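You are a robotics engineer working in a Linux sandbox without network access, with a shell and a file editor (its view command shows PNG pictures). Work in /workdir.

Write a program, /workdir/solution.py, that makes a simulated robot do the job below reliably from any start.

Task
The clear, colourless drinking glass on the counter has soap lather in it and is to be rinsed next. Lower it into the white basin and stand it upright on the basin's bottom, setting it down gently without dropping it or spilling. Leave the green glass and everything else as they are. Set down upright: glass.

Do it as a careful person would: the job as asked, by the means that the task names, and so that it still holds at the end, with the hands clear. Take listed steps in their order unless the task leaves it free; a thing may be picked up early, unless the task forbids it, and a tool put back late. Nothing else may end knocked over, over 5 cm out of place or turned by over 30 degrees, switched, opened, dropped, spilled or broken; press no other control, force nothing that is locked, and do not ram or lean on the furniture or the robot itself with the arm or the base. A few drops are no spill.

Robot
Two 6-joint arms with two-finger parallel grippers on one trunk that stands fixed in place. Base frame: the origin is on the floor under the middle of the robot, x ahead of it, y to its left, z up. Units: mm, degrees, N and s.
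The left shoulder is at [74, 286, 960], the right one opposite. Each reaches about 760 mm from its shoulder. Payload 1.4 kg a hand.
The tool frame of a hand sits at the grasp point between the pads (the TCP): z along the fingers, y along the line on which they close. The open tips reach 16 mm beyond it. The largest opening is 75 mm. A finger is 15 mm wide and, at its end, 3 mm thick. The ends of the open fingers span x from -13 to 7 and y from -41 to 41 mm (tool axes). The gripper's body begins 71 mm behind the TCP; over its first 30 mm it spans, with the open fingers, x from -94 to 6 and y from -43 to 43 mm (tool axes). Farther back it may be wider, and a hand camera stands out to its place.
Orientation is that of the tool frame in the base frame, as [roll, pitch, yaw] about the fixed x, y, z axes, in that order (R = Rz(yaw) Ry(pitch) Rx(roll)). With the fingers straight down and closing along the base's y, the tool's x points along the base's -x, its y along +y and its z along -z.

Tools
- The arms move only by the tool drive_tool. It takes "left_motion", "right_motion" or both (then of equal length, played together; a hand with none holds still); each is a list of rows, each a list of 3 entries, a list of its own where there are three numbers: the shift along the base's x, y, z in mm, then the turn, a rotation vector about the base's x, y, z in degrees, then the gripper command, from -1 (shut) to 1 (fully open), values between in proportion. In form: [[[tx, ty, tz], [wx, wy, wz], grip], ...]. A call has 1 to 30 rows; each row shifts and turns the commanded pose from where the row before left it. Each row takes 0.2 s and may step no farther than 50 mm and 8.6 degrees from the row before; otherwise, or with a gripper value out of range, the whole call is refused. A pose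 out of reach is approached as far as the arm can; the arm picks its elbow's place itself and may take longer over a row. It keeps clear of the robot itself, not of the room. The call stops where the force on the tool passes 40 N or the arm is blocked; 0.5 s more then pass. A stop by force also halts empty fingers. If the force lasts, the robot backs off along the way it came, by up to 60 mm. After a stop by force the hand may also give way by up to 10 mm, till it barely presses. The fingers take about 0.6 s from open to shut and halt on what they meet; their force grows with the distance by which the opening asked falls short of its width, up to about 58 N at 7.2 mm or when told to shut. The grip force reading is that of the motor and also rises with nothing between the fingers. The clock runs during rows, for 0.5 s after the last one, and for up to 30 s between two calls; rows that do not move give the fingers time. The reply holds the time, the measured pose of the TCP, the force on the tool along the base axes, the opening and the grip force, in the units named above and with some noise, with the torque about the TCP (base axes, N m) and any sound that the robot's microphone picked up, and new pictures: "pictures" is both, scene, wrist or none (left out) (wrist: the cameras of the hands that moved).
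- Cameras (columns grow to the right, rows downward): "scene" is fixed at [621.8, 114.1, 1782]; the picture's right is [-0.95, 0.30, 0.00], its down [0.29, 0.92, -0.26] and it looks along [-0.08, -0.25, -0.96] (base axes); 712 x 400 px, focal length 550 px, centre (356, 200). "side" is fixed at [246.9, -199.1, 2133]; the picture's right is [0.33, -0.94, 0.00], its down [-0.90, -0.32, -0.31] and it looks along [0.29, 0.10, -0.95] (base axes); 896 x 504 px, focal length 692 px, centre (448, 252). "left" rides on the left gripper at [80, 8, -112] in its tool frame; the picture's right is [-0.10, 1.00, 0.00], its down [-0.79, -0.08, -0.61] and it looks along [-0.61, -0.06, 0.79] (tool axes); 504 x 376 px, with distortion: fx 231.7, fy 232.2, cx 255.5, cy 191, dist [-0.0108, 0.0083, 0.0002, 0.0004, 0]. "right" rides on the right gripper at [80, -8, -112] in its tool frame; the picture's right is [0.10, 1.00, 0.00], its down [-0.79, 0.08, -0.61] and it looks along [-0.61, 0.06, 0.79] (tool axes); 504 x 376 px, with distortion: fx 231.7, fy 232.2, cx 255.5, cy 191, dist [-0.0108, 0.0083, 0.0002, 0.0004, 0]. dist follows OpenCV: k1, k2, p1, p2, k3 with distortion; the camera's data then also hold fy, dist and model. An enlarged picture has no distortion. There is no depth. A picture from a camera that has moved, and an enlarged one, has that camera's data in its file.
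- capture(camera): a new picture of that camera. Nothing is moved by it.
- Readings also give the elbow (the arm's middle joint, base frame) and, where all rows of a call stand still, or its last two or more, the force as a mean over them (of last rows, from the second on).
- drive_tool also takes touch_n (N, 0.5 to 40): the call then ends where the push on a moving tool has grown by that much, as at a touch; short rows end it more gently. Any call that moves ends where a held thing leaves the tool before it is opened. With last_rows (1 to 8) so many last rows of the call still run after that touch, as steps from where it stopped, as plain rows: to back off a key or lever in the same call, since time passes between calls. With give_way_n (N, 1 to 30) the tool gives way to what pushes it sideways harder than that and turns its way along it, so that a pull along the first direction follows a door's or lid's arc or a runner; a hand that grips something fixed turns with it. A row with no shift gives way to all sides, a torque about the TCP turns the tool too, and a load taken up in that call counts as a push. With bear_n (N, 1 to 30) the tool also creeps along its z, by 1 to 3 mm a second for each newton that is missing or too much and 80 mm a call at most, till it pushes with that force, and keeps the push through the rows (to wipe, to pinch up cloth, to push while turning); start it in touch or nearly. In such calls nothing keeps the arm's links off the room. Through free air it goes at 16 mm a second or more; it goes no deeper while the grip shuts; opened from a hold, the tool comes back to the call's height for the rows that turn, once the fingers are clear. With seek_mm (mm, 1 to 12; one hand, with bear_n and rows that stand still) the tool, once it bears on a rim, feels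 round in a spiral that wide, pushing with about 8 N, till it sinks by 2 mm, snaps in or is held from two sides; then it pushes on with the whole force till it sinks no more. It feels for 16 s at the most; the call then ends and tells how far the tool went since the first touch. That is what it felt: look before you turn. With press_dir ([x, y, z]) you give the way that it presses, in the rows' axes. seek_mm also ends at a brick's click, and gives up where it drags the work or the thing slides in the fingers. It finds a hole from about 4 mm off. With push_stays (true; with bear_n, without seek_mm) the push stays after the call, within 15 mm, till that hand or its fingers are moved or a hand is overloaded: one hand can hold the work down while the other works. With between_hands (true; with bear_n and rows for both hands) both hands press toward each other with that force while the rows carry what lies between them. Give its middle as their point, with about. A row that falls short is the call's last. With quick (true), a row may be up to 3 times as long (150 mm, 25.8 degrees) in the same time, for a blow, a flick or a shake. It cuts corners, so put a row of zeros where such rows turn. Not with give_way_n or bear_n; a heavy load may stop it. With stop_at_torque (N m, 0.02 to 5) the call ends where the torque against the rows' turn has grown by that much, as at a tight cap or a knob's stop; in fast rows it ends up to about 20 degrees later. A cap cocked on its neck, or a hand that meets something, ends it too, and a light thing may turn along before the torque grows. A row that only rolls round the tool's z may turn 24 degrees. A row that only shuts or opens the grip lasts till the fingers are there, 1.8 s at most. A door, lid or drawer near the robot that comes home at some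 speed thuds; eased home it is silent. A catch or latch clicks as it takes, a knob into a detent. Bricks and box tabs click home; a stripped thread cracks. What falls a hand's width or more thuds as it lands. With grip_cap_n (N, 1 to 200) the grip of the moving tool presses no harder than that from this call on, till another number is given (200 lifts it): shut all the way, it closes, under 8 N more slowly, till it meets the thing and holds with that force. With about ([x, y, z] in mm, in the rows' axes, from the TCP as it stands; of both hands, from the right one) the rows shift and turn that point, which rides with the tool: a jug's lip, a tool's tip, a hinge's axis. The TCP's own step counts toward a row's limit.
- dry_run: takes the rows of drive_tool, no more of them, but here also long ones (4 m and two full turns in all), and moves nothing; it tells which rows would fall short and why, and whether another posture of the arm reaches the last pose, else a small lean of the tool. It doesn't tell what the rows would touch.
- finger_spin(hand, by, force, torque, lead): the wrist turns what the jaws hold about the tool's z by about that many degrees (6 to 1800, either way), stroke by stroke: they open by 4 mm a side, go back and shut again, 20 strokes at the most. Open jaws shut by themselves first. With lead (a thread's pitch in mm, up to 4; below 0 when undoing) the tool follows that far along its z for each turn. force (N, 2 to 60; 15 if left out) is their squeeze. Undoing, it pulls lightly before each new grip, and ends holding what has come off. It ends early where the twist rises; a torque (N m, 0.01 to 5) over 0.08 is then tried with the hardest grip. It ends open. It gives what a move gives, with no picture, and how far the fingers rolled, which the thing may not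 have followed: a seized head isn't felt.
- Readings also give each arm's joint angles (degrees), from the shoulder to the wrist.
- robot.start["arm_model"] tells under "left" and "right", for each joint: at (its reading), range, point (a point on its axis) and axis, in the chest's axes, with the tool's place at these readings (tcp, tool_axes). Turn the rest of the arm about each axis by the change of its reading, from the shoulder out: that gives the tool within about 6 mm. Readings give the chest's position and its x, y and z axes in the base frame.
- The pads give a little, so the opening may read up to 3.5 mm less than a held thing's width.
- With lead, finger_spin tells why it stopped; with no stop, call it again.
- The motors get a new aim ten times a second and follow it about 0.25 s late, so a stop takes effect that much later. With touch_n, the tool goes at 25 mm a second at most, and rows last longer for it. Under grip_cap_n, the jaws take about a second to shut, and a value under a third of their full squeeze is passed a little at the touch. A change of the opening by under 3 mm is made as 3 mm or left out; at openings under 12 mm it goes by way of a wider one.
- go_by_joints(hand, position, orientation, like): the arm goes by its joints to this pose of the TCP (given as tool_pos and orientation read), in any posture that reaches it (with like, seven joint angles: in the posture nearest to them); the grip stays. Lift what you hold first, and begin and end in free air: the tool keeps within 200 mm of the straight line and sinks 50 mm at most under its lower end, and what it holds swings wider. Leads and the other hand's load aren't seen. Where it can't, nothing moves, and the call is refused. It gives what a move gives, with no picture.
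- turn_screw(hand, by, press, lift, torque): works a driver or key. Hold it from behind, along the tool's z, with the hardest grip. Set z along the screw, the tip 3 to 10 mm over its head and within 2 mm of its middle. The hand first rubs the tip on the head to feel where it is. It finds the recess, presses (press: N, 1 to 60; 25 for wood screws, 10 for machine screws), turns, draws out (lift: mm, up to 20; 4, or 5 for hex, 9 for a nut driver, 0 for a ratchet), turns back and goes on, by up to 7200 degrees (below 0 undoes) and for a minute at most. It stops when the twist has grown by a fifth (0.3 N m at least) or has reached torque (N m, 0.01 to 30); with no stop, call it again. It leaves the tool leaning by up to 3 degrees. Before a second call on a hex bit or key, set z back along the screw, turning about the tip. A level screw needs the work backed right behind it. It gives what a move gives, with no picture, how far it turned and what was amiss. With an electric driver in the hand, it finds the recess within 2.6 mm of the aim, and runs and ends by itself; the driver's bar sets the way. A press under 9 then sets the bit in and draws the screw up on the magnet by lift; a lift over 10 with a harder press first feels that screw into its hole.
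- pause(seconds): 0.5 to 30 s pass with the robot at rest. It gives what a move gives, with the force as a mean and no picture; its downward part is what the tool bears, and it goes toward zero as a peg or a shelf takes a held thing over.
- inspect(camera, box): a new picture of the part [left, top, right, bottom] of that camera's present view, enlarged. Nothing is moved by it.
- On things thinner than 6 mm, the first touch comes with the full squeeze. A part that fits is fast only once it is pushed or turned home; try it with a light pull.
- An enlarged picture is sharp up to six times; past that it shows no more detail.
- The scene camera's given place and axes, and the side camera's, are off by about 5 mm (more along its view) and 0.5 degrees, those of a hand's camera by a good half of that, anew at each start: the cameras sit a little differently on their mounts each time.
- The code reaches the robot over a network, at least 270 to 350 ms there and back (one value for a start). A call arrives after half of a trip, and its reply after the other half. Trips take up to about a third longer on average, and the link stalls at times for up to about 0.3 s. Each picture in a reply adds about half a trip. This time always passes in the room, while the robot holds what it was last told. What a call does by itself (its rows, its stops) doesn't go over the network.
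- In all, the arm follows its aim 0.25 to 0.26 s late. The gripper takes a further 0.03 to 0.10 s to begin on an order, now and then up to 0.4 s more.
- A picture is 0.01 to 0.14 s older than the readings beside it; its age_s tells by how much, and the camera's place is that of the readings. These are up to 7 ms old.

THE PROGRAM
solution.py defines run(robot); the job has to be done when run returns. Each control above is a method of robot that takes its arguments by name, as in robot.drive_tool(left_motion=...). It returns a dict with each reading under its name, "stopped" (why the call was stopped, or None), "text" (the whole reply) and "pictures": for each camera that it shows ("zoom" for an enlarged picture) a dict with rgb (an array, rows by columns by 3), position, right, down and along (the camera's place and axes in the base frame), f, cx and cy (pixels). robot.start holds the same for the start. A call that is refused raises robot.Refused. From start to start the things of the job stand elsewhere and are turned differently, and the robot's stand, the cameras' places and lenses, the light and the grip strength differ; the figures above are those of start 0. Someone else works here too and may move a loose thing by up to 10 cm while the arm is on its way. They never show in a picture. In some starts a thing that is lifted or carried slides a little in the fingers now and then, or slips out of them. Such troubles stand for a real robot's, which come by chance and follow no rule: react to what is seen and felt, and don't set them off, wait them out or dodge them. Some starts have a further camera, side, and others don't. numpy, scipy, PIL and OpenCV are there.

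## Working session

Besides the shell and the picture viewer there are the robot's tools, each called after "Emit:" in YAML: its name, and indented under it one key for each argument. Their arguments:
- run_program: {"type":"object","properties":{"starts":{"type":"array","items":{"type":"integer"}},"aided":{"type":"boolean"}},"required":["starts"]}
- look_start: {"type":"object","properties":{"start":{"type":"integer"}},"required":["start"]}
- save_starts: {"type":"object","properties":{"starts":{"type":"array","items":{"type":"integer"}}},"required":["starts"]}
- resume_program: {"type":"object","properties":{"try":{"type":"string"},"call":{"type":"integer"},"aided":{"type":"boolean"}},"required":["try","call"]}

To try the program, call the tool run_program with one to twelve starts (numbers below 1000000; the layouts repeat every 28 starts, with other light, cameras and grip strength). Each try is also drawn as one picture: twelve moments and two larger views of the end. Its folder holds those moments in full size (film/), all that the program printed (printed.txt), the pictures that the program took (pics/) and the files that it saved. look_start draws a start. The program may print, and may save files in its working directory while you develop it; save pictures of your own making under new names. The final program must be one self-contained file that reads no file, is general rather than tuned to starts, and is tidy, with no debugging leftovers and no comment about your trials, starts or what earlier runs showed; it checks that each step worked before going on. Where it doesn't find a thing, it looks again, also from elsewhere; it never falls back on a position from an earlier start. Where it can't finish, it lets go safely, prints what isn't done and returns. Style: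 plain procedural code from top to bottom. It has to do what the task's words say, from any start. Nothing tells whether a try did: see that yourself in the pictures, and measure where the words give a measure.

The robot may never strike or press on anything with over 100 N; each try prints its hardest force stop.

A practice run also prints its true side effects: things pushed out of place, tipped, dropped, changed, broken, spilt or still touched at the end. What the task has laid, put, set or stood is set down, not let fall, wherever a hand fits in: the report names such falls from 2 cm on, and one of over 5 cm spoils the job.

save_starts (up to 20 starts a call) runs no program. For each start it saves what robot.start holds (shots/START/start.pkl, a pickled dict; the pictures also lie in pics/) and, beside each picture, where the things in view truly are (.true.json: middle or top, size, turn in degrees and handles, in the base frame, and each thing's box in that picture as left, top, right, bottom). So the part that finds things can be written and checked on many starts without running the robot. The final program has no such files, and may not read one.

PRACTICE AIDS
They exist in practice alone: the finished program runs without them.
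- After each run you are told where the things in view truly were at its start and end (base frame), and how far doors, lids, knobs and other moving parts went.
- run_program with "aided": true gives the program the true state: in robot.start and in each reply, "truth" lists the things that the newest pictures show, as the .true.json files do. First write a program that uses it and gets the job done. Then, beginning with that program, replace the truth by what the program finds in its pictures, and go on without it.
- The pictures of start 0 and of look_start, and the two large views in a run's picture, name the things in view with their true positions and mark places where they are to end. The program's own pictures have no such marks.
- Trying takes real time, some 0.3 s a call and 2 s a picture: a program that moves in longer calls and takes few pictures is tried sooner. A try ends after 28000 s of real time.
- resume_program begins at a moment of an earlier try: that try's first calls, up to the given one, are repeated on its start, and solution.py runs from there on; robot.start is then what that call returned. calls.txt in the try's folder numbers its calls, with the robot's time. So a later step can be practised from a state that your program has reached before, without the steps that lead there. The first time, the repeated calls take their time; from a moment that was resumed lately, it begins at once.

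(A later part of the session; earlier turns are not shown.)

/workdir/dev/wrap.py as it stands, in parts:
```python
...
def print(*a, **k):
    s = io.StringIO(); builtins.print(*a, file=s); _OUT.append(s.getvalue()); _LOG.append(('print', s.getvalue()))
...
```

Emit:
run_program:
  starts: [3001,12346,20011,33333,54321,70707,123457,246802,424243,600613,808081,909090]
  aided: false

```text
start 3001: the program ran to its end; ended at 145 s after 62 calls; force stops 0; side effects: none; picture: runs/025_start3001/film.png
truly, at the start (base frame, mm): glass middle [674.0, -388.0, 862.0], turned 160.0 degrees; basin middle [667.0, 53.0, 719.0], turned -90.0 degrees; microfibre cloth middle [534.0, -277.0, 827.0], its own corners [[467.0, -198.0, 821.0], [465.0, -211.0, 823.0], [461.0, -209.0, 827.0], [472.0, -201.0, 831.0]], 27% lying open; notice card middle [477.0, -470.0, 820.0], turned -90.0 degrees; glass middle [686.0, -241.0, 857.0], turned -80.0 degrees
truly, at the end (base frame, mm): glass middle [678.0, 106.0, 720.0], turned -152.0 degrees; basin middle [667.0, 53.0, 719.0], turned -90.0 degrees; microfibre cloth middle [534.0, -277.0, 827.0], its own corners [[467.0, -198.0, 821.0], [465.0, -211.0, 823.0], [461.0, -209.0, 827.0], [472.0, -201.0, 831.0]], 27% lying open; notice card middle [477.0, -470.0, 820.0], turned -90.0 degrees
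truly, parts that move: drain stopper turns from 0 (shut) to 90 (open) degrees: 90 at the start, 90 to 90 on the way, 90 at the end; tap lever turns from 0 (shut) to 25 (open) degrees: -0 at the start, -0 to -0 on the way, -0 at the end; temperature lever turns from -45 (shut) to 45 (open) degrees: -3 at the start, -3 to -3 on the way, -3 at the end; foam soap pump slides from 0 (shut) to 15 (open) mm: -0 at the start, -0 to -0 on the way, -0 at the end; socket lid turns from 0 (shut) to 100 (open) degrees: -0 at the start, -0 to -0 on the way, -0 at the end; left cupboard door turns from 0 (shut) to 90 (open) degrees: 0 at the start, 0 to 0 on the way, 0 at the end
The clear glass stands upright in the basin.

start 12346: the program ran to its end; ended at 146 s after 63 calls; force stops 0; side effects: none; picture: runs/025_start12346/film.png
truly, at the start (base frame, mm): glass middle [677.0, -357.0, 862.0], turned 157.0 degrees; basin middle [667.0, 103.0, 719.0], turned -90.0 degrees; microfibre cloth middle [534.0, -227.0, 827.0], its own corners [[467.0, -148.0, 821.0], [465.0, -161.0, 823.0], [461.0, -159.0, 827.0], [472.0, -151.0, 831.0]], 27% lying open; notice card middle [477.0, -420.0, 820.0], turned -90.0 degrees; glass middle [686.0, -167.0, 857.0], turned -80.0 degrees
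truly, at the end (base frame, mm): glass middle [670.0, 161.0, 720.0], turned -166.0 degrees; basin middle [667.0, 103.0, 719.0], turned -90.0 degrees; notice card middle [477.0, -420.0, 820.0], turned -90.0 degrees; microfibre cloth middle [534.0, -227.0, 827.0], its own corners [[467.0, -148.0, 821.0], [465.0, -161.0, 823.0], [461.0, -159.0, 827.0], [472.0, -151.0, 831.0]], 27% lying open
truly, parts that move: drain stopper turns from 0 (shut) to 90 (open) degrees: 90 at the start, 90 to 90 on the way, 90 at the end; tap lever turns from 0 (shut) to 25 (open) degrees: -0 at the start, -0 to -0 on the way, -0 at the end; temperature lever turns from -45 (shut) to 45 (open) degrees: -3 at the start, -3 to -3 on the way, -3 at the end; socket lid turns from 0 (shut) to 100 (open) degrees: -0 at the start, -0 to -0 on the way, -0 at the end; foam soap pump slides from 0 (shut) to 15 (open) mm: -0 at the start, -0 to -0 on the way, -0 at the end; left cupboard door turns from 0 (shut) to 90 (open) degrees: 0 at the start, 0 to 0 on the way, 0 at the end
The clear glass stands upright in the basin.

start 20011: the program ran to its end; ended at 149 s after 62 calls; force stops 0; side effects: none; picture: runs/025_start20011/film.png
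truly, at the start (base frame, mm): glass middle [668.0, -396.0, 862.0], turned 62.0 degrees; basin middle [667.0, 103.0, 719.0], turned -90.0 degrees; microfibre cloth middle [534.0, -227.0, 827.0], its own corners [[467.0, -148.0, 821.0], [465.0, -161.0, 823.0], [461.0, -159.0, 827.0], [472.0, -151.0, 831.0]], 27% lying open; notice card middle [477.0, -420.0, 820.0], turned -90.0 degrees; glass middle [686.0, -168.0, 857.0], turned -80.0 degrees
truly, at the end (base frame, mm): glass middle [671.0, 153.0, 719.0], turned 114.0 degrees; basin middle [667.0, 103.0, 719.0], turned -90.0 degrees; notice card middle [477.0, -420.0, 820.0], turned -90.0 degrees; microfibre cloth middle [534.0, -227.0, 827.0], its own corners [[467.0, -148.0, 821.0], [465.0, -161.0, 823.0], [461.0, -159.0, 827.0], [472.0, -151.0, 831.0]], 27% lying open
truly, parts that move: drain stopper turns from 0 (shut) to 90 (open) degrees: 90 at the start, 90 to 90 on the way, 90 at the end; tap lever turns from 0 (shut) to 25 (open) degrees: -0 at the start, -0 to -0 on the way, -0 at the end; temperature lever turns from -45 (shut) to 45 (open) degrees: -3 at the start, -3 to -3 on the way, -3 at the end; socket lid turns from 0 (shut) to 100 (open) degrees: -0 at the start, -0 to -0 on the way, -0 at the end; foam soap pump slides from 0 (shut) to 15 (open) mm: -0 at the start, -0 to -0 on the way, -0 at the end; left cupboard door turns from 0 (shut) to 90 (open) degrees: 0 at the start, 0 to 0 on the way, 0 at the end
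The clear glass stands upright in the basin.

start 33333: the program ran to its end; ended at 144 s after 63 calls; force stops 0; side effects: none; picture: runs/025_start33333/film.png
truly, at the start (base frame, mm): glass middle [659.0, -356.0, 862.0], turned -173.0 degrees; basin middle [667.0, 103.0, 719.0], turned -90.0 degrees; microfibre cloth middle [534.0, -227.0, 827.0], its own corners [[467.0, -148.0, 821.0], [465.0, -161.0, 823.0], [461.0, -159.0, 827.0], [472.0, -151.0, 831.0]], 27% lying open; notice card middle [477.0, -420.0, 820.0], turned -90.0 degrees; glass middle [686.0, -191.0, 857.0], turned -80.0 degrees
truly, at the end (base frame, mm): glass middle [676.0, 156.0, 720.0], turned -135.0 degrees; basin middle [667.0, 103.0, 719.0], turned -90.0 degrees; notice card middle [477.0, -420.0, 820.0], turned -90.0 degrees; microfibre cloth middle [534.0, -227.0, 827.0], its own corners [[467.0, -148.0, 821.0], [465.0, -161.0, 823.0], [461.0, -159.0, 827.0], [472.0, -151.0, 831.0]], 27% lying open
truly, parts that move: drain stopper turns from 0 (shut) to 90 (open) degrees: 90 at the start, 90 to 90 on the way, 90 at the end; tap lever turns from 0 (shut) to 25 (open) degrees: -0 at the start, -0 to -0 on the way, -0 at the end; temperature lever turns from -45 (shut) to 45 (open) degrees: -3 at the start, -3 to -3 on the way, -3 at the end; socket lid turns from 0 (shut) to 100 (open) degrees: -0 at the start, -0 to -0 on the way, -0 at the end; foam soap pump slides from 0 (shut) to 15 (open) mm: -0 at the start, -0 to -0 on the way, -0 at the end; left cupboard door turns from 0 (shut) to 90 (open) degrees: 0 at the start, 0 to 0 on the way, 0 at the end
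The clear glass stands upright in the basin.

start 54321: the program ran to its end; ended at 148 s after 64 calls; force stops 0; side effects: cloth was pushed out of place; picture: runs/025_start54321/film.png
truly, at the start (base frame, mm): glass middle [670.0, -399.0, 862.0], turned -117.0 degrees; basin middle [667.0, 103.0, 719.0], turned -90.0 degrees; microfibre cloth middle [534.0, -227.0, 827.0], its own corners [[467.0, -148.0, 821.0], [465.0, -161.0, 823.0], [461.0, -159.0, 827.0], [472.0, -151.0, 831.0]], 27% lying open; notice card middle [477.0, -420.0, 820.0], turned -90.0 degrees; glass middle [686.0, -170.0, 857.0], turned -80.0 degrees
truly, at the end (base frame, mm): glass middle [677.0, 154.0, 720.0], turned -85.0 degrees; basin middle [667.0, 103.0, 719.0], turned -90.0 degrees; notice card middle [477.0, -420.0, 820.0], turned -90.0 degrees; microfibre cloth middle [509.0, -173.0, 827.0], its own corners [[445.0, -93.0, 821.0], [442.0, -106.0, 823.0], [438.0, -104.0, 827.0], [450.0, -96.0, 831.0]], 27% lying open
truly, parts that move: drain stopper turns from 0 (shut) to 90 (open) degrees: 90 at the start, 90 to 90 on the way, 90 at the end; tap lever turns from 0 (shut) to 25 (open) degrees: -0 at the start, -0 to -0 on the way, -0 at the end; temperature lever turns from -45 (shut) to 45 (open) degrees: -3 at the start, -3 to -3 on the way, -3 at the end; socket lid turns from 0 (shut) to 100 (open) degrees: -0 at the start, -0 to -0 on the way, -0 at the end; foam soap pump slides from 0 (shut) to 15 (open) mm: -0 at the start, -0 to -0 on the way, -0 at the end; left cupboard door turns from 0 (shut) to 90 (open) degrees: 0 at the start, 0 to 0 on the way, 0 at the end
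The clear glass stands upright in the basin.

start 70707: the program ran to its end; ended at 145 s after 60 calls; force stops 0; side effects: none; picture: runs/025_start70707/film.png
truly, at the start (base frame, mm): glass middle [702.0, -357.0, 862.0], turned 35.0 degrees; basin middle [667.0, 103.0, 719.0], turned -90.0 degrees; microfibre cloth middle [534.0, -227.0, 827.0], its own corners [[467.0, -148.0, 821.0], [465.0, -161.0, 823.0], [461.0, -159.0, 827.0], [472.0, -151.0, 831.0]], 27% lying open; notice card middle [477.0, -420.0, 820.0], turned -90.0 degrees; glass middle [686.0, -167.0, 857.0], turned -80.0 degrees
truly, at the end (base frame, mm): glass middle [679.0, 157.0, 720.0], turned 64.0 degrees; basin middle [667.0, 103.0, 719.0], turned -90.0 degrees; notice card middle [477.0, -420.0, 820.0], turned -90.0 degrees; microfibre cloth middle [534.0, -227.0, 827.0], its own corners [[467.0, -148.0, 821.0], [465.0, -161.0, 823.0], [461.0, -159.0, 827.0], [472.0, -151.0, 831.0]], 27% lying open
truly, parts that move: drain stopper turns from 0 (shut) to 90 (open) degrees: 90 at the start, 90 to 90 on the way, 90 at the end; tap lever turns from 0 (shut) to 25 (open) degrees: -0 at the start, -0 to -0 on the way, -0 at the end; temperature lever turns from -45 (shut) to 45 (open) degrees: -3 at the start, -3 to -3 on the way, -3 at the end; socket lid turns from 0 (shut) to 100 (open) degrees: -0 at the start, -0 to -0 on the way, -0 at the end; foam soap pump slides from 0 (shut) to 15 (open) mm: -0 at the start, -0 to -0 on the way, -0 at the end; left cupboard door turns from 0 (shut) to 90 (open) degrees: 0 at the start, 0 to 0 on the way, 0 at the end
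The clear glass stands upright in the basin.

start 123457: the program ran to its end; ended at 144 s after 61 calls; force stops 0; side effects: none; picture: runs/025_start123457/film.png
truly, at the start (base frame, mm): glass middle [674.0, -388.0, 862.0], turned 160.0 degrees; basin middle [667.0, 53.0, 719.0], turned -90.0 degrees; microfibre cloth middle [534.0, -277.0, 827.0], its own corners [[467.0, -198.0, 821.0], [465.0, -211.0, 823.0], [461.0, -209.0, 827.0], [472.0, -201.0, 831.0]], 27% lying open; notice card middle [477.0, -470.0, 820.0], turned -90.0 degrees; glass middle [686.0, -241.0, 857.0], turned -80.0 degrees
truly, at the end (base frame, mm): glass middle [676.0, 106.0, 720.0], turned -165.0 degrees; basin middle [667.0, 53.0, 719.0], turned -90.0 degrees; microfibre cloth middle [534.0, -277.0, 827.0], its own corners [[467.0, -198.0, 821.0], [465.0, -211.0, 823.0], [461.0, -209.0, 827.0], [472.0, -201.0, 831.0]], 27% lying open; notice card middle [477.0, -470.0, 820.0], turned -90.0 degrees; glass middle [686.0, -241.0, 857.0], turned -80.0 degrees
truly, parts that move: drain stopper turns from 0 (shut) to 90 (open) degrees: 90 at the start, 90 to 90 on the way, 90 at the end; tap lever turns from 0 (shut) to 25 (open) degrees: -0 at the start, -0 to -0 on the way, -0 at the end; temperature lever turns from -45 (shut) to 45 (open) degrees: -3 at the start, -3 to -3 on the way, -3 at the end; foam soap pump slides from 0 (shut) to 15 (open) mm: -0 at the start, -0 to -0 on the way, -0 at the end; socket lid turns from 0 (shut) to 100 (open) degrees: -0 at the start, -0 to -0 on the way, -0 at the end
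The clear glass stands upright in the basin.

start 246802: the program ran to its end; ended at 142 s after 63 calls; force stops 0; side effects: none; picture: runs/025_start246802/film.png
truly, at the start (base frame, mm): glass middle [674.0, -334.0, 862.0], turned 126.0 degrees; basin middle [667.0, 103.0, 719.0], turned -90.0 degrees; microfibre cloth middle [534.0, -227.0, 827.0], its own corners [[467.0, -148.0, 821.0], [465.0, -161.0, 823.0], [461.0, -159.0, 827.0], [472.0, -151.0, 831.0]], 27% lying open; notice card middle [477.0, -420.0, 820.0], turned -90.0 degrees; glass middle [686.0, -168.0, 857.0], turned -80.0 degrees
truly, at the end (base frame, mm): glass middle [678.0, 156.0, 720.0], turned 172.0 degrees; basin middle [667.0, 103.0, 719.0], turned -90.0 degrees; notice card middle [477.0, -420.0, 820.0], turned -90.0 degrees; microfibre cloth middle [534.0, -227.0, 827.0], its own corners [[467.0, -148.0, 821.0], [465.0, -161.0, 823.0], [461.0, -159.0, 827.0], [472.0, -151.0, 831.0]], 27% lying open
truly, parts that move: drain stopper turns from 0 (shut) to 90 (open) degrees: 90 at the start, 90 to 90 on the way, 90 at the end; tap lever turns from 0 (shut) to 25 (open) degrees: -0 at the start, -0 to -0 on the way, -0 at the end; temperature lever turns from -45 (shut) to 45 (open) degrees: -3 at the start, -3 to -3 on the way, -3 at the end; foam soap pump slides from 0 (shut) to 15 (open) mm: -0 at the start, -0 to -0 on the way, -0 at the end; socket lid turns from 0 (shut) to 100 (open) degrees: -0 at the start, -0 to -0 on the way, -0 at the end; left cupboard door turns from 0 (shut) to 90 (open) degrees: 0 at the start, 0 to 0 on the way, 0 at the end
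The clear glass stands upright in the basin.

start 424243: the program ran to its end; ended at 150 s after 61 calls; force stops 0; side effects: none; picture: runs/025_start424243/film.png
truly, at the start (base frame, mm): glass middle [695.0, -380.0, 862.0], turned -160.0 degrees; basin middle [717.0, 103.0, 719.0], turned -90.0 degrees; microfibre cloth middle [584.0, -227.0, 827.0], its own corners [[517.0, -148.0, 821.0], [515.0, -161.0, 823.0], [511.0, -159.0, 827.0], [522.0, -151.0, 831.0]], 27% lying open; notice card middle [527.0, -420.0, 820.0], turned -90.0 degrees; glass middle [736.0, -191.0, 857.0], turned -80.0 degrees
truly, at the end (base frame, mm): glass middle [724.0, 151.0, 719.0], turned -124.0 degrees; basin middle [717.0, 103.0, 719.0], turned -90.0 degrees; notice card middle [527.0, -420.0, 820.0], turned -90.0 degrees; microfibre cloth middle [584.0, -227.0, 827.0], its own corners [[517.0, -148.0, 821.0], [515.0, -161.0, 823.0], [511.0, -159.0, 827.0], [522.0, -151.0, 831.0]], 27% lying open
truly, parts that move: drain stopper turns from 0 (shut) to 90 (open) degrees: 90 at the start, 90 to 90 on the way, 90 at the end; socket lid turns from 0 (shut) to 100 (open) degrees: -0 at the start, -0 to -0 on the way, -0 at the end; foam soap pump slides from 0 (shut) to 15 (open) mm: -0 at the start, -0 to -0 on the way, -0 at the end; tap lever turns from 0 (shut) to 25 (open) degrees: -0 at the start, -0 to -0 on the way, -0 at the end; temperature lever turns from -45 (shut) to 45 (open) degrees: -3 at the start, -3 to -3 on the way, -3 at the end; left cupboard door turns from 0 (shut) to 90 (open) degrees: 0 at the start, 0 to 0 on the way, 0 at the end
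The clear glass stands upright in the basin.

start 600613: the program ran to its end; ended at 153 s after 65 calls; force stops 0; side effects: none; picture: runs/025_start600613/film.png
truly, at the start (base frame, mm): glass middle [659.0, -356.0, 862.0], turned -173.0 degrees; basin middle [667.0, 103.0, 719.0], turned -90.0 degrees; microfibre cloth middle [534.0, -227.0, 827.0], its own corners [[467.0, -148.0, 821.0], [465.0, -161.0, 823.0], [461.0, -159.0, 827.0], [472.0, -151.0, 831.0]], 27% lying open; notice card middle [477.0, -420.0, 820.0], turned -90.0 degrees; glass middle [686.0, -191.0, 857.0], turned -80.0 degrees
truly, at the end (base frame, mm): glass middle [672.0, 161.0, 720.0], turned -136.0 degrees; basin middle [667.0, 103.0, 719.0], turned -90.0 degrees; notice card middle [477.0, -420.0, 820.0], turned -90.0 degrees; microfibre cloth middle [534.0, -227.0, 827.0], its own corners [[467.0, -148.0, 821.0], [465.0, -161.0, 823.0], [461.0, -159.0, 827.0], [472.0, -151.0, 831.0]], 27% lying open
truly, parts that move: drain stopper turns from 0 (shut) to 90 (open) degrees: 90 at the start, 90 to 90 on the way, 90 at the end; tap lever turns from 0 (shut) to 25 (open) degrees: -0 at the start, -0 to -0 on the way, -0 at the end; temperature lever turns from -45 (shut) to 45 (open) degrees: -3 at the start, -3 to -3 on the way, -3 at the end; socket lid turns from 0 (shut) to 100 (open) degrees: -0 at the start, -0 to -0 on the way, -0 at the end; foam soap pump slides from 0 (shut) to 15 (open) mm: -0 at the start, -0 to -0 on the way, -0 at the end; left cupboard door turns from 0 (shut) to 90 (open) degrees: 0 at the start, 0 to 0 on the way, 0 at the end
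The clear glass stands upright in the basin.

start 808081: the program ran to its end; ended at 152 s after 66 calls; force stops 0; side effects: none; picture: runs/025_start808081/film.png
truly, at the start (base frame, mm): glass middle [670.0, -399.0, 862.0], turned -117.0 degrees; basin middle [667.0, 103.0, 719.0], turned -90.0 degrees; microfibre cloth middle [534.0, -227.0, 827.0], its own corners [[467.0, -148.0, 821.0], [465.0, -161.0, 823.0], [461.0, -159.0, 827.0], [472.0, -151.0, 831.0]], 27% lying open; notice card middle [477.0, -420.0, 820.0], turned -90.0 degrees; glass middle [686.0, -170.0, 857.0], turned -80.0 degrees
truly, at the end (base frame, mm): glass middle [670.0, 159.0, 719.0], turned -60.0 degrees; basin middle [667.0, 103.0, 719.0], turned -90.0 degrees; notice card middle [477.0, -420.0, 820.0], turned -90.0 degrees; microfibre cloth middle [534.0, -227.0, 827.0], its own corners [[467.0, -148.0, 821.0], [465.0, -161.0, 823.0], [461.0, -159.0, 827.0], [472.0, -151.0, 831.0]], 27% lying open
truly, parts that move: drain stopper turns from 0 (shut) to 90 (open) degrees: 90 at the start, 90 to 90 on the way, 90 at the end; tap lever turns from 0 (shut) to 25 (open) degrees: -0 at the start, -0 to -0 on the way, -0 at the end; temperature lever turns from -45 (shut) to 45 (open) degrees: -3 at the start, -3 to -3 on the way, -3 at the end; socket lid turns from 0 (shut) to 100 (open) degrees: -0 at the start, -0 to -0 on the way, -0 at the end; foam soap pump slides from 0 (shut) to 15 (open) mm: -0 at the start, -0 to -0 on the way, -0 at the end; left cupboard door turns from 0 (shut) to 90 (open) degrees: 0 at the start, 0 to 0 on the way, 0 at the end
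The clear glass stands upright in the basin.

start 909090: the program ran to its end; ended at 141 s after 59 calls; force stops 0; side effects: none; picture: runs/025_start909090/film.png
truly, at the start (base frame, mm): glass middle [585.0, -367.0, 862.0], turned 91.0 degrees; basin middle [667.0, 103.0, 719.0], turned -90.0 degrees; microfibre cloth middle [534.0, -227.0, 827.0], its own corners [[467.0, -148.0, 821.0], [465.0, -161.0, 823.0], [461.0, -159.0, 827.0], [472.0, -151.0, 831.0]], 27% lying open; notice card middle [477.0, -420.0, 820.0], turned -90.0 degrees; glass middle [686.0, -168.0, 857.0], turned -80.0 degrees
truly, at the end (base frame, mm): glass middle [680.0, 155.0, 720.0], turned 121.0 degrees; basin middle [667.0, 103.0, 719.0], turned -90.0 degrees; notice card middle [477.0, -420.0, 820.0], turned -90.0 degrees; microfibre cloth middle [534.0, -227.0, 827.0], its own corners [[467.0, -148.0, 821.0], [465.0, -161.0, 823.0], [461.0, -159.0, 827.0], [472.0, -151.0, 831.0]], 27% lying open
truly, parts that move: drain stopper turns from 0 (shut) to 90 (open) degrees: 90 at the start, 90 to 90 on the way, 90 at the end; tap lever turns from 0 (shut) to 25 (open) degrees: -0 at the start, -0 to -0 on the way, -0 at the end; temperature lever turns from -45 (shut) to 45 (open) degrees: -3 at the start, -3 to -3 on the way, -3 at the end; socket lid turns from 0 (shut) to 100 (open) degrees: -0 at the start, -0 to -0 on the way, -0 at the end; foam soap pump slides from 0 (shut) to 15 (open) mm: -0 at the start, -0 to -0 on the way, -0 at the end
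The clear glass stands upright in the basin.
```

View /workdir/runs/025_start54321/film.png

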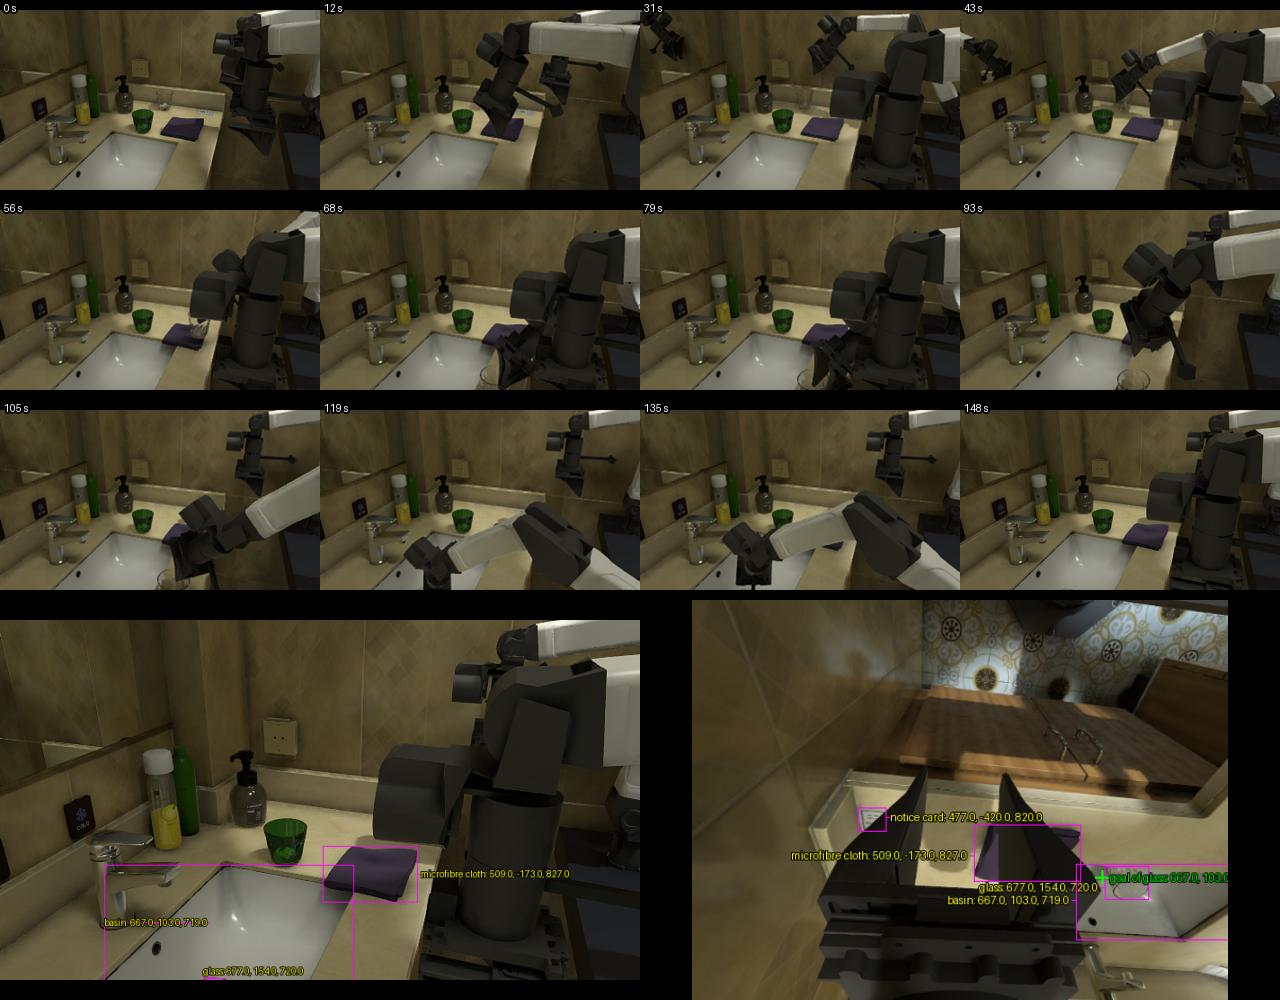

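```bash
cd /workdir && cut -c1-260 runs/025_start54321/calls.txt; ls runs/025_start54321/pics runs/025_start54321/film; ls dev; cat dev/mk.sh dev/final.sh
```

```text
1 3.6 s inspect
2 5.1 s inspect
3 9.6 s drive_tool
4 12.0 s drive_tool
5 12.4 s capture
6 26.1 s drive_tool
7 28.1 s drive_tool
8 31.3 s drive_tool
9 31.6 s inspect
10 32.7 s capture
11 37.5 s drive_tool
12 37.8 s capture
13 40.5 s drive_tool
14 42.6 s drive_tool
15 43.8 s drive_tool
16 46.7 s drive_tool
17 48.5 s drive_tool
18 50.0 s drive_tool
19 51.4 s drive_tool
20 56.1 s drive_tool
21 60.1 s drive_tool
22 61.4 s drive_tool
23 63.2 s drive_tool
24 64.6 s drive_tool
25 66.1 s drive_tool
26 67.5 s drive_tool
27 69.0 s drive_tool
28 70.4 s drive_tool
29 71.8 s drive_tool
30 73.3 s drive_tool
31 74.8 s drive_tool
32 76.0 s drive_tool
33 79.4 s drive_tool
34 81.9 s drive_tool
35 87.0 s drive_tool
36 89.2 s drive_tool
37 93.3 s drive_tool
38 93.6 s inspect
39 94.6 s capture
40 98.8 s drive_tool
41 99.1 s capture
42 102.5 s drive_tool
43 104.5 s drive_tool
44 107.7 s drive_tool
45 109.6 s drive_tool
46 112.1 s drive_tool
47 114.3 s drive_tool
48 116.0 s drive_tool
49 117.7 s drive_tool
50 119.1 s drive_tool
51 120.6 s drive_tool
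52 122.0 s drive_tool
53 123.4 s drive_tool
54 124.9 s drive_tool
55 126.3 s drive_tool
56 127.8 s drive_tool
57 129.0 s drive_tool
58 132.7 s drive_tool
59 135.1 s drive_tool
60 137.0 s drive_tool
61 141.9 s drive_tool
62 142.2 s capture
63 142.7 s inspect
64 147.9 s drive_tool
runs/025_start54321/film:
00_0s.png
01_12s.png
02_31s.png
03_43s.png
04_56s.png
05_68s.png
06_79s.png
07_93s.png
08_105s.png
09_119s.png
10_135s.png
11_148s.png

runs/025_start54321/pics:
000_left.json
000_left.png
000_right.json
000_right.png
000_scene.json
000_scene.png
000_side.json
000_side.png
001_zoom.json
001_zoom.png
002_zoom.json
002_zoom.png
007_left.json
007_left.png
013_zoom.json
013_zoom.png
014_right.json
014_right.png
017_right.json
017_right.png
052_zoom.json
052_zoom.png
053_left.json
053_left.png
056_left.json
056_left.png
082_left.json
082_left.png
083_zoom.json
083_zoom.png
au.py
bf.py
bf2.py
bf3.py
bv.py
core.py
core_v1.py
core_v2.py
core_v3.py
e1.py
e2.py
e3.py
final.sh
geo.py
inj1.py
inj2.py
inj3.py
jt.py
jt2.py
kin.py
lib0.py
lib1.py
m.png
m0.png
m009.png
m010.png
m1.png
m2.png
mk.sh
mont.py
mv.py
o.png
ov.py
rv.py
t.py
t2.py
t3.py
tr.sh
vis.py
wl.py
wrap.py
x1.py
x2.py
zc.py
#!/bin/bash
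cd /workdir; (cat dev/core.py; [ -n "$2" ] && cat $2; cat dev/wrap.py; echo "NO_SIDE = ${1:-False}") > solution.py
#!/bin/bash
cd /workdir; grep -v 'print("DBG' dev/core.py > solution.py
```

View /workdir/runs/025_start54321/film/04_56s.png

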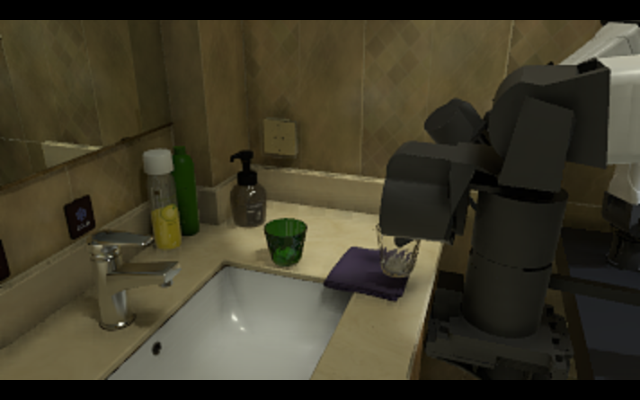

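```bash
cd /workdir && cat dev/wrap.py; cat dev/tr.sh; grep -n 'DBG' dev/core.py; cat dev/inj1.py | head -60
```

```text
# ======== development wrapper ========
import pickle, builtins, io, traceback, time as _time
np.set_printoptions(precision=1, suppress=True, linewidth=250)
_LOG = []; _OUT = []
def print(*a, **k):
    s = io.StringIO(); builtins.print(*a, file=s); _OUT.append(s.getvalue()); _LOG.append(('print', s.getvalue()))
def _glass(r):
    return [(t['centre'], t['tilt'], t['foot_top_z'][0]) for t in r.get('truth') or [] if t['name'] == 'glass' and min(t['size'][:2]) < 82 and t['size'][2] > 78]
class _Spy:
    def __init__(s, robot):
        s.r = robot; s.start = robot.start; s.Refused = robot.Refused; s.n = 0
        if NO_SIDE:
            s.start = dict(robot.start); s.start['pictures'] = {k: v for k, v in robot.start['pictures'].items() if k != 'side'}
    def __getattr__(s, name):
        def f(**kw):
            r = getattr(s.r, name)(**kw); s.n += 1
            _LOG.append((name, kw, {k: v for k, v in r.items() if k != 'pictures'}))
            if name == 'drive_tool':
                h = 'left' if 'left_motion' in kw else 'right'
                who = '<'.join(f.name for f in traceback.extract_stack()[-3:-6:-1])
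                print(s.n, f"t{r['clock']:.0f}", h[0], who, len(kw[h + '_motion']), np.array(r[h + '_tool_pos']), 'Fz', r[h + '_force'][2], 'w', r[h + '_grip_width'], 'el', r[h + '_joint angles'][3], _glass(r), r['stopped'] or '', 'REACH' if 'out of reach' in r['text'] else '', r.get('sound') or r.get('heard') or '')
            else: print(s.n, name, kw.get('camera'), _glass(r))
            return r
        return f
_run = run
def run(robot):
    try: _run(_Spy(robot))
    except Exception: print(traceback.format_exc()); builtins.print(traceback.format_exc()[-400:])
    finally:
        open('trace.txt', 'w').write(''.join(_OUT)); pickle.dump(_LOG, open('log.pkl', 'wb'))
        builtins.print(''.join(l for l in _OUT if not l[0].isdigit() and not l.startswith('DBG'))[-400:])
#!/bin/bash
# usage: tr.sh rundir-glob [all]
for d in /workdir/runs/$1; do echo "== $d"; if [ -n "$2" ]; then cat $d/trace.txt; else grep -v '^[0-9]' $d/trace.txt; fi | sed 's/namespace//g; s/array//g; s/np.float64//g; s/<do_job//; s/<run//; s/\(\.[0-9][0-9]\)[0-9]*/\1/g; s/\.0\([],)]\)/\1/g; s/  */ /g; s/^DBG //' | cut -c1-190; done
267:    print("DBG rings", [(round(r.cover, 2), r.centre, np.degrees(r.axis[:2]), round(green_share(pic, r.centre), 2)) for r in rings[:1]], radius, np.array([100 * r.cover for r in rings[:10]]).astype(int))
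379:    print("DBG fits", [(f[0][:2] - guess[:2], turn_between(np.eye(3), f[1]), round(f[2], 2)) for f in fits])
603:            print("DBG basin", guess, basin, share)
666:    print("DBG see", hand, "want", rim, "got", tcp + error @ (ring.centre - tcp))
731:                        print("DBG plan", x, y, pinch.heading, pinch.slope, room, bend)
763:                print("DBG pinch", hand, pinch.heading, f"slope={pinch.slope}", pinch.side, tilt(lean[:, 2]))
912:    print("DBG rest", height)
932:    print("DBG route", route, lift)


# ======== fault injection ========
_rng = None
_attempt = attempt; _carry = carry
_state = dict(n=0, dropped=set())
def attempt(rig, rim):
    global _rng
    _state['n'] += 1
    if _state['n'] == 1:
        _rng = np.random.default_rng(int(abs(rig.robot.start['left_tool_pos'][1]) * 1000))
        if rim is not None:
            off = level_direction(_rng.uniform(90, 270)) * _rng.uniform(40, 100)
            print("INJ offset", off); rim = rim + off
    return _attempt(rig, rim)
def carry(rig, pose, speed, tolerance=None):
    hand = rig.hold.hand
    if hand not in _state['dropped'] and len(rig.hold.trail) == 2 and speed == 100:
        _state['dropped'].add(hand)
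        start = read_pose(rig, hand)
        share = _rng.uniform(0.1, 0.9) if hand == 'right' else 0.05
        move(rig, hand, [(start[0] + share * (pose[0] - start[0]), start[1])], speed)
        print("INJ drop", hand, share)
        drive(rig, hand, [rig.arms[hand].aim] * 4, [12, 12, 12, 0])
    return _carry(rig, pose, speed, tolerance)
```

```bash
cd /workdir && cp solution.py dev/final_v1.py && cp dev/core.py dev/core_v4.py && dev/mk.sh && python -c "import ast;ast.parse(open('solution.py').read())" && tail -3 solution.py
```

```text
        open('trace.txt', 'w').write(''.join(_OUT)); pickle.dump(_LOG, open('log.pkl', 'wb'))
        builtins.print(''.join(l for l in _OUT if not l[0].isdigit() and not l.startswith('DBG'))[-400:])
NO_SIDE = False
```

Emit:
run_program:
  starts: [54321]
  aided: true

```text
start 54321: the program ran to its end; ended at 145 s after 65 calls; force stops 0; side effects: none; picture: runs/026_start54321/film.png
truly, at the start (base frame, mm): glass middle [670.0, -399.0, 862.0], turned -117.0 degrees; basin middle [667.0, 103.0, 719.0], turned -90.0 degrees; microfibre cloth middle [534.0, -227.0, 827.0], its own corners [[467.0, -148.0, 821.0], [465.0, -161.0, 823.0], [461.0, -159.0, 827.0], [472.0, -151.0, 831.0]], 27% lying open; notice card middle [477.0, -420.0, 820.0], turned -90.0 degrees; glass middle [686.0, -170.0, 857.0], turned -80.0 degrees
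truly, at the end (base frame, mm): glass middle [678.0, 157.0, 720.0], turned -109.0 degrees; basin middle [667.0, 103.0, 719.0], turned -90.0 degrees; notice card middle [477.0, -420.0, 820.0], turned -90.0 degrees; microfibre cloth middle [534.0, -227.0, 827.0], its own corners [[467.0, -148.0, 821.0], [465.0, -161.0, 823.0], [461.0, -159.0, 827.0], [472.0, -151.0, 831.0]], 27% lying open
truly, parts that move: drain stopper turns from 0 (shut) to 90 (open) degrees: 90 at the start, 90 to 90 on the way, 90 at the end; tap lever turns from 0 (shut) to 25 (open) degrees: -0 at the start, -0 to -0 on the way, -0 at the end; temperature lever turns from -45 (shut) to 45 (open) degrees: -3 at the start, -3 to -3 on the way, -3 at the end; socket lid turns from 0 (shut) to 100 (open) degrees: -0 at the start, -0 to -0 on the way, -0 at the end; foam soap pump slides from 0 (shut) to 15 (open) mm: -0 at the start, -0 to -0 on the way, -0 at the end; left cupboard door turns from 0 (shut) to 90 (open) degrees: 0 at the start, 0 to 0 on the way, 0 at the end
The clear glass stands upright in the basin.
```

```bash
cd /workdir && dev/tr.sh 026_start54321 all | sed -n 1,60p
```

```text
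== /workdir/runs/026_start54321
1 inspect side [([670, -399, 862], 0, 820)]
rings [(1, ([ 663.8, -396.1, 903.2]), ([-0., 0.]), 0)] 38.7 [99 22]
rings [(0.67, ([ 682.3, -401.8, 846.8]), ([-26.7, -0.1]), 0)] 41.5 [66 21 19]
2 inspect side [([670, -399, 862], 0, 820)]
rings [(0.96, ([ 675.6, -167.8, 905.1]), ([ 2.5, -0. ]), 0.22)] 41.5 [95 22 17]
3 t8 l set_opening<measure_basin<find_basin 6 [263. 69.3 991.2] Fz -1.1 w 0.0 el 85.9 [([670, -399, 862], 0, 820)] 
4 t10 l move<travel<measure_basin 8 [464.1 109. 999.7] Fz -5.6 w 0.0 el 56.6 [([670, -399, 862], 0, 820)] 
5 capture left [([670, -399, 862], 0, 820)]
fits [(([ 8.7, -10.6]), ([-2.6, -1.3, 0. ]), 0.73), (([ 8.4, -9.3]), ([-1.8, -1. , -0.1]), 0.72), (([ 8.9, -33.5]), ([-6.1, -3. , -1.3]), 0.55), (([ 8.4, -7.7]), ([-2.6, -1.3, 0.3]), 0.73), 
basin [662. 108. -0.3] [670.7 97.4 -0.3] 0.73
plan 10 60 -62.3 42 28.39 48
6 t21 l move<travel<step_aside 10 [ 266.1 298.3 1000.9] Fz 2.5 w 0.0 el 103.4 [([670, -399, 862], 0, 820)] 
7 t23 r set_opening<close_in<take_glass 5 [ 316.2 -232.6 990.4] Fz -0.3 w 43.9 el 93.4 [([670, -399, 862], 0, 820)] 
pinch right -9.03 slope=42 1 0.0
8 t26 r move<travel<close_in 12 [ 611.4 -387.8 1003.7] Fz 4.4 w 43.9 el 43.0 [([670, -399, 862], 0, 820)] 
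9 inspect side [([670, -399, 862], 0, 820)]
rings [(0.95, ([ 678.1, -167.4, 899. ]), ([ 1.6, -0.3]), 0.2)] 41.5 [94 18 18]
10 capture right [([670, -399, 862], 0, 820)]
rings [(0.84, ([ 664.4, -394.8, 885.3]), ([ 4.3, -0.5]), 0)] 38.7 [84 84 84 56 56 54 47 39 36 32]
see right want [ 663.8 -396.1 903.2] got [ 673.1 -395.9 889.6]
pinch right -8.87 slope=48 1 0.0
11 t31 r move<settle<close_in 8 [ 683.1 -361.3 924.6] Fz 2.2 w 43.9 el 40.6 [([670, -399, 862], 0, 820)] 
12 capture right [([670, -399, 862], 0, 820)]
rings [(0.66, ([ 677.1, -396.2, 889. ]), ([0.6, 0.2]), 0)] 38.7 [65 45 45 34 31 31 29 28 27 27]
13 t35 r move<settle<take_glass 4 [ 680.7 -360.2 904.6] Fz 0.2 w 43.9 el 46.8 [([670, -399, 862], 0, 820)] 
14 t37 r move<settle<take_glass 6 [ 680.4 -360.5 873.4] Fz 1.5 w 43.9 el 51.1 [([670, -399, 862], 0, 820)] 
15 t39 r move<settle<take_glass 3 [ 685.2 -361.3 877.7] Fz -0.9 w 43.9 el 50.6 [([670, -399, 862], 0, 820)] 
16 t42 r set_opening<take_glass<relay 9 [ 685.7 -363.4 880.5] Fz 0.6 w 6.5 el 50.5 [([673, -397, 863], 1, 820)] 
route [([ 675.1, -396.1, 889.3]), ([ 460.1, -139.2, 889.3]), ([461.7, 163.8, 889.3])] 40.0
17 t44 r move<settle<carry 5 [ 681. -360.2 902.5] Fz -1.2 w 6.2 el 39.0 [([665, -391, 882], 4, 837)] 
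18 t45 r move<settle<carry 3 [ 681.3 -363.3 917.9] Fz -2.5 w 6.2 el 40.3 [([665, -394, 897], 2, 853)] 
19 t50 r move<carry<carry_to_front 19 [ 449.9 -106.9 920.8] Fz -1.0 w 6.2 el 114.4 [([455, -131, 904], 2, 859)] 
20 t54 r move<carry<carry_to_front 16 [436.4 189.7 917.7] Fz -3.5 w 6.2 el 47.6 [([451, 179, 900], 2, 857)] 
21 t55 r move<settle<carry 2 [438.5 190.3 925.4] Fz -2.8 w 6.2 el 44.7 [([452, 180, 908], 1, 864)] 
22 t57 r move<carry<set_down 5 [438.2 190.3 905.9] Fz -0.2 w 6.2 el 50.5 [([453, 180, 889], 1, 845)] 
23 t58 r lower_to_rest<set_down<relay 3 [438.8 189.9 901.4] Fz -0.8 w 6.2 el 51.7 [([453, 180, 884], 1, 841)] 
24 t60 r lower_to_rest<set_down<relay 3 [438.5 190.2 899.2] Fz -0.1 w 6.2 el 52.5 [([453, 181, 882], 1, 839)] 
25 t61 r lower_to_rest<set_down<relay 3 [438.6 189.8 895.3] Fz -0.1 w 6.2 el 53.5 [([453, 180, 878], 1, 835)] 
26 t63 r lower_to_rest<set_down<relay 3 [438.2 190.6 891.2] Fz -0.7 w 6.2 el 54.6 [([453, 181, 874], 2, 831)] 
27 t64 r lower_to_rest<set_down<relay 3 [438.2 190.3 887.8] Fz 0.5 w 6.2 el 55.5 [([453, 181, 871], 2, 827)] 
28 t66 r lower_to_rest<set_down<relay 3 [438.4 190.4 883.3] Fz 0.6 w 6.2 el 56.3 [([453, 181, 866], 2, 823)] 
29 t67 r lower_to_rest<set_down<relay 3 [438.4 191. 879.8] Fz 0.7 w 6.2 el 56.9 [([453, 181, 863], 2, 819)] 
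30 t68 r lower_to_rest<set_down<relay 3 [440.5 193.1 879.7] Fz 1.5 w 6.2 el 57.6 [([455, 184, 863], 2, 819)] 
31 t70 r lower_to_rest<set_down<relay 3 [442.8 194.1 879. ] Fz 2.4 w 6.2 el 59.2 [([458, 185, 864], 3, 818)] 
32 t71 r lower_to_rest<set_down<relay 3 [441.9 193.7 878.9] Fz 3.3 w 6.2 el 61.5 [([457, 185, 864], 4, 818)] 
rest -1.60
33 t73 r let_go<set_down<relay 2 [442.8 193.3 879.5] Fz -0.1 w 6.2 el 61.6 [([457, 185, 864], 4, 818)] 
34 t76 r set_opening<let_go<set_down 12 [441.3 192.3 878.3] Fz -0.2 w 44.4 el 61.9 [([459, 179, 862], 0, 820)] 
35 t78 r move<let_go<set_down 8 [441.8 192.4 932. ] Fz -2.1 w 44.4 el 51.7 [([459, 179, 862], 0, 820)] 
36 t84 r move<travel<step_aside 21 [ 265.9 -301.2 998.1] Fz -0.9 w 44.4 el 101.9 [([459, 179, 862], 0, 820)] 
37 t86 l set_opening<close_in<take_glass 5 [ 264.9 299.2 1000.8] Fz -0.4 w 43.9 el 103.6 [([459, 179, 862], 0, 820)] 
plan 10 60 -62.3 42 28.39 48
pinch left -47.3 slope=42 -1 0.0
38 t90 l move<travel<close_in 16 [437.4 192.8 996.4] Fz -2.5 w 43.9 el 98.5 [([459, 179, 862], 0, 820)] 
39 inspect side [([459, 179, 862], 0, 820)]
rings [(0.95, ([ 676.4, -167.6, 903.2]), ([ 2. , -0.1]), 0.19)] 41.5 [94 20 18]
40 capture left [([459, 179, 862], 0, 820)]
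rings [(1, ([459.2, 171.2, 898.6]), ([2. , 1.7]), 0)] 38.7 [99 99 99 79 62 58 53 51 41 37]
see left want [461.7 163.8 903. ] got [462.6 174.1 898.8]
```

Emit:
resume_program:
  try: "runs/025_start54321"
  call: 19
  aided: true

```text
start 54321: the program ran to its end; ended at 216 s after 72 calls; force stops 0; side effects: none; picture: runs/027_start54321/film.png
truly, at the start (base frame, mm): glass middle [670.0, -399.0, 862.0], turned -117.0 degrees; basin middle [667.0, 103.0, 719.0], turned -90.0 degrees; microfibre cloth middle [534.0, -227.0, 827.0], its own corners [[467.0, -148.0, 821.0], [465.0, -161.0, 823.0], [461.0, -159.0, 827.0], [472.0, -151.0, 831.0]], 27% lying open; notice card middle [477.0, -420.0, 820.0], turned -90.0 degrees; glass middle [686.0, -170.0, 857.0], turned -80.0 degrees
truly, at the end (base frame, mm): glass middle [681.0, 168.0, 721.0], turned -91.0 degrees; basin middle [667.0, 103.0, 719.0], turned -90.0 degrees; notice card middle [477.0, -420.0, 820.0], turned -90.0 degrees; microfibre cloth middle [534.0, -227.0, 827.0], its own corners [[467.0, -148.0, 821.0], [465.0, -161.0, 823.0], [461.0, -159.0, 827.0], [472.0, -151.0, 831.0]], 27% lying open
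truly, parts that move: drain stopper turns from 0 (shut) to 90 (open) degrees: 90 at the start, 90 to 90 on the way, 90 at the end; tap lever turns from 0 (shut) to 25 (open) degrees: -0 at the start, -0 to -0 on the way, -0 at the end; temperature lever turns from -45 (shut) to 45 (open) degrees: -3 at the start, -3 to -3 on the way, -3 at the end; socket lid turns from 0 (shut) to 100 (open) degrees: -0 at the start, -0 to -0 on the way, -0 at the end; foam soap pump slides from 0 (shut) to 15 (open) mm: -0 at the start, -0 to -0 on the way, -0 at the end; left cupboard door turns from 0 (shut) to 90 (open) degrees: 0 at the start, 0 to 0 on the way, 0 at the end
The clear glass stands upright in the basin.
```

```bash
cd /workdir && dev/tr.sh 027_start54321 all | sed -n 1,14p; cat > dev/probe.py <<'EOF'
import numpy as np
def run(robot):
    s = robot.start
    r = robot.capture(camera="side")
    for k in ("right_tool_pos", "right_orientation", "right_grip_width", "right_force", "right_joint angles"):
        print(k, s.get(k, r.get(k)))
    for t in r.get("truth") or []:
        if t["name"] in ("glass", "microfibre cloth"):
            print({k: v for k, v in t.items() if k in ("name", "centre", "tilt", "foot_top_z", "size")})
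    robot.capture(camera="right")
EOF
cp dev/probe.py solution.py
```

```text
== /workdir/runs/027_start54321
1 t56 r move<travel<step_aside 16 [ 267.4 -302.3 1008.4] Fz -4.6 w 6.0 el 103.2 [([669, -395, 862], 0, 820)] 
2 t57 l set_opening<measure_basin<find_basin 3 [ 265.5 299. 1001.7] Fz 0.2 w 0.0 el 103.5 [([669, -395, 862], 0, 820)] 
3 t60 l move<travel<measure_basin 11 [374.4 2.2 998.6] Fz -5.0 w 0.0 el 58.3 [([669, -395, 862], 0, 820)] 
4 capture left [([669, -395, 862], 0, 820)]
fits [(([-11.4, 111.5]), ([-2.4, -1. , 2.5]), 0.54), (([ -6.8, 102.8]), ([-3.1, -1.2, 1.1]), 0.62), (([-15.4, 121.6]), ([-0.2, 0.3, 3. ]), 0.61), (([-13.9, 118. ]), ([-0.3, 1.9, 2.3]), 0.55)
basin [680. 0. 0.] [672.8 115.8 0. ] 0.63
5 t75 l move<travel<step_aside 11 [ 267.4 301.9 1001. ] Fz -0.2 w 0.0 el 102.7 [([669, -395, 862], 0, 820)] 
6 t76 l move<travel<new_pictures 2 [ 267.4 299.6 1000.3] Fz -3.0 w 0.0 el 101.9 [([669, -395, 862], 0, 820)] 
7 t80 r move<travel<new_pictures 16 [ 697.1 -366.2 936.6] Fz 2.2 w 6.0 el 33.2 [([669, -395, 862], 0, 820)] 
8 t83 l move<travel<stands_in_basin 10 [509.6 215.1 998.4] Fz -2.8 w 0.0 el 47.1 [([669, -395, 862], 0, 820)] 
9 capture left [([669, -395, 862], 0, 820)]
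10 inspect left [([669, -395, 862], 0, 820)]
rings [(0.39, ([601.3, 130.6, 729.8]), ([18.2, 7. ]), 0)] 38.7 [38 28 25 25 24 23 21 21 20 19]
```

Emit:
resume_program:
  try: "runs/025_start54321"
  call: 19
  aided: true

```text
start 54321: the program ran to its end; ended at 53 s after 2 calls; force stops 0; side effects: glass clear is still touched; picture: runs/028_start54321/film.png
truly, at the start (base frame, mm): glass middle [670.0, -399.0, 862.0], turned -117.0 degrees; basin middle [667.0, 103.0, 719.0], turned -90.0 degrees; microfibre cloth middle [534.0, -227.0, 827.0], its own corners [[467.0, -148.0, 821.0], [465.0, -161.0, 823.0], [461.0, -159.0, 827.0], [472.0, -151.0, 831.0]], 27% lying open; notice card middle [477.0, -420.0, 820.0], turned -90.0 degrees; glass middle [686.0, -170.0, 857.0], turned -80.0 degrees
truly, at the end (base frame, mm): glass middle [670.0, -397.0, 900.0], turned -112.0 degrees; basin middle [667.0, 103.0, 719.0], turned -90.0 degrees; socket lid middle [816.0, -434.0, 995.0], turned to -0.0 degrees (shut 0.0, open 100.0); foam soap pump middle [839.0, -304.0, 980.0], slid to -0.0 (shut 0.0, open 15.0); foam soap bottle middle [837.0, -308.0, 884.0], turned -134.0 degrees; glass middle [686.0, -170.0, 857.0], turned -80.0 degrees; microfibre cloth middle [534.0, -227.0, 827.0], its own corners [[467.0, -148.0, 821.0], [465.0, -161.0, 823.0], [461.0, -159.0, 827.0], [472.0, -151.0, 831.0]], 27% lying open; notice card middle [477.0, -420.0, 820.0], turned -90.0 degrees; aloe shower gel bottle middle [944.0, -215.0, 918.0], turned -178.0 degrees; shower gel cap middle [944.0, -215.0, 1014.0], turned -178.0 degrees; lemon mouthwash bottle middle [949.0, -147.0, 914.0], turned -118.0 degrees; mouthwash cap middle [949.0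, -147.0, 1009.0], turned -118.0 degrees
truly, parts that move: socket lid turns from 0 (shut) to 100 (open) degrees: -0 at the start, -0 to -0 on the way, -0 at the end; foam soap pump slides from 0 (shut) to 15 (open) mm: -0 at the start, -0 to -0 on the way, -0 at the end
right_tool_pos [687.1, -365.7, 924.2]
right_orientation [-172.8, 43.0, 175.9]
right_grip_width 6.0
right_force [3.8, -1.1, -0.2]
right_joint angles [-4.1, 60.7, 0.0, 34.1, 42.3, 97.3, 0.0]
{'name': 'glass', 'centre': [670.0, -397.0, 900.0], 'size': [80.0, 78.0, 84.0], 'tilt': 3, 'foot_top_z': [854.0, 945.0]}
{'name': 'glass', 'centre': [686.0, -170.0, 857.0], 'size': [86.0, 84.0, 75.0], 'tilt': 0, 'foot_top_z': [820.0, 895.0]}
{'name': 'microfibre cloth', 'centre': [534.0, -227.0, 827.0]}
```

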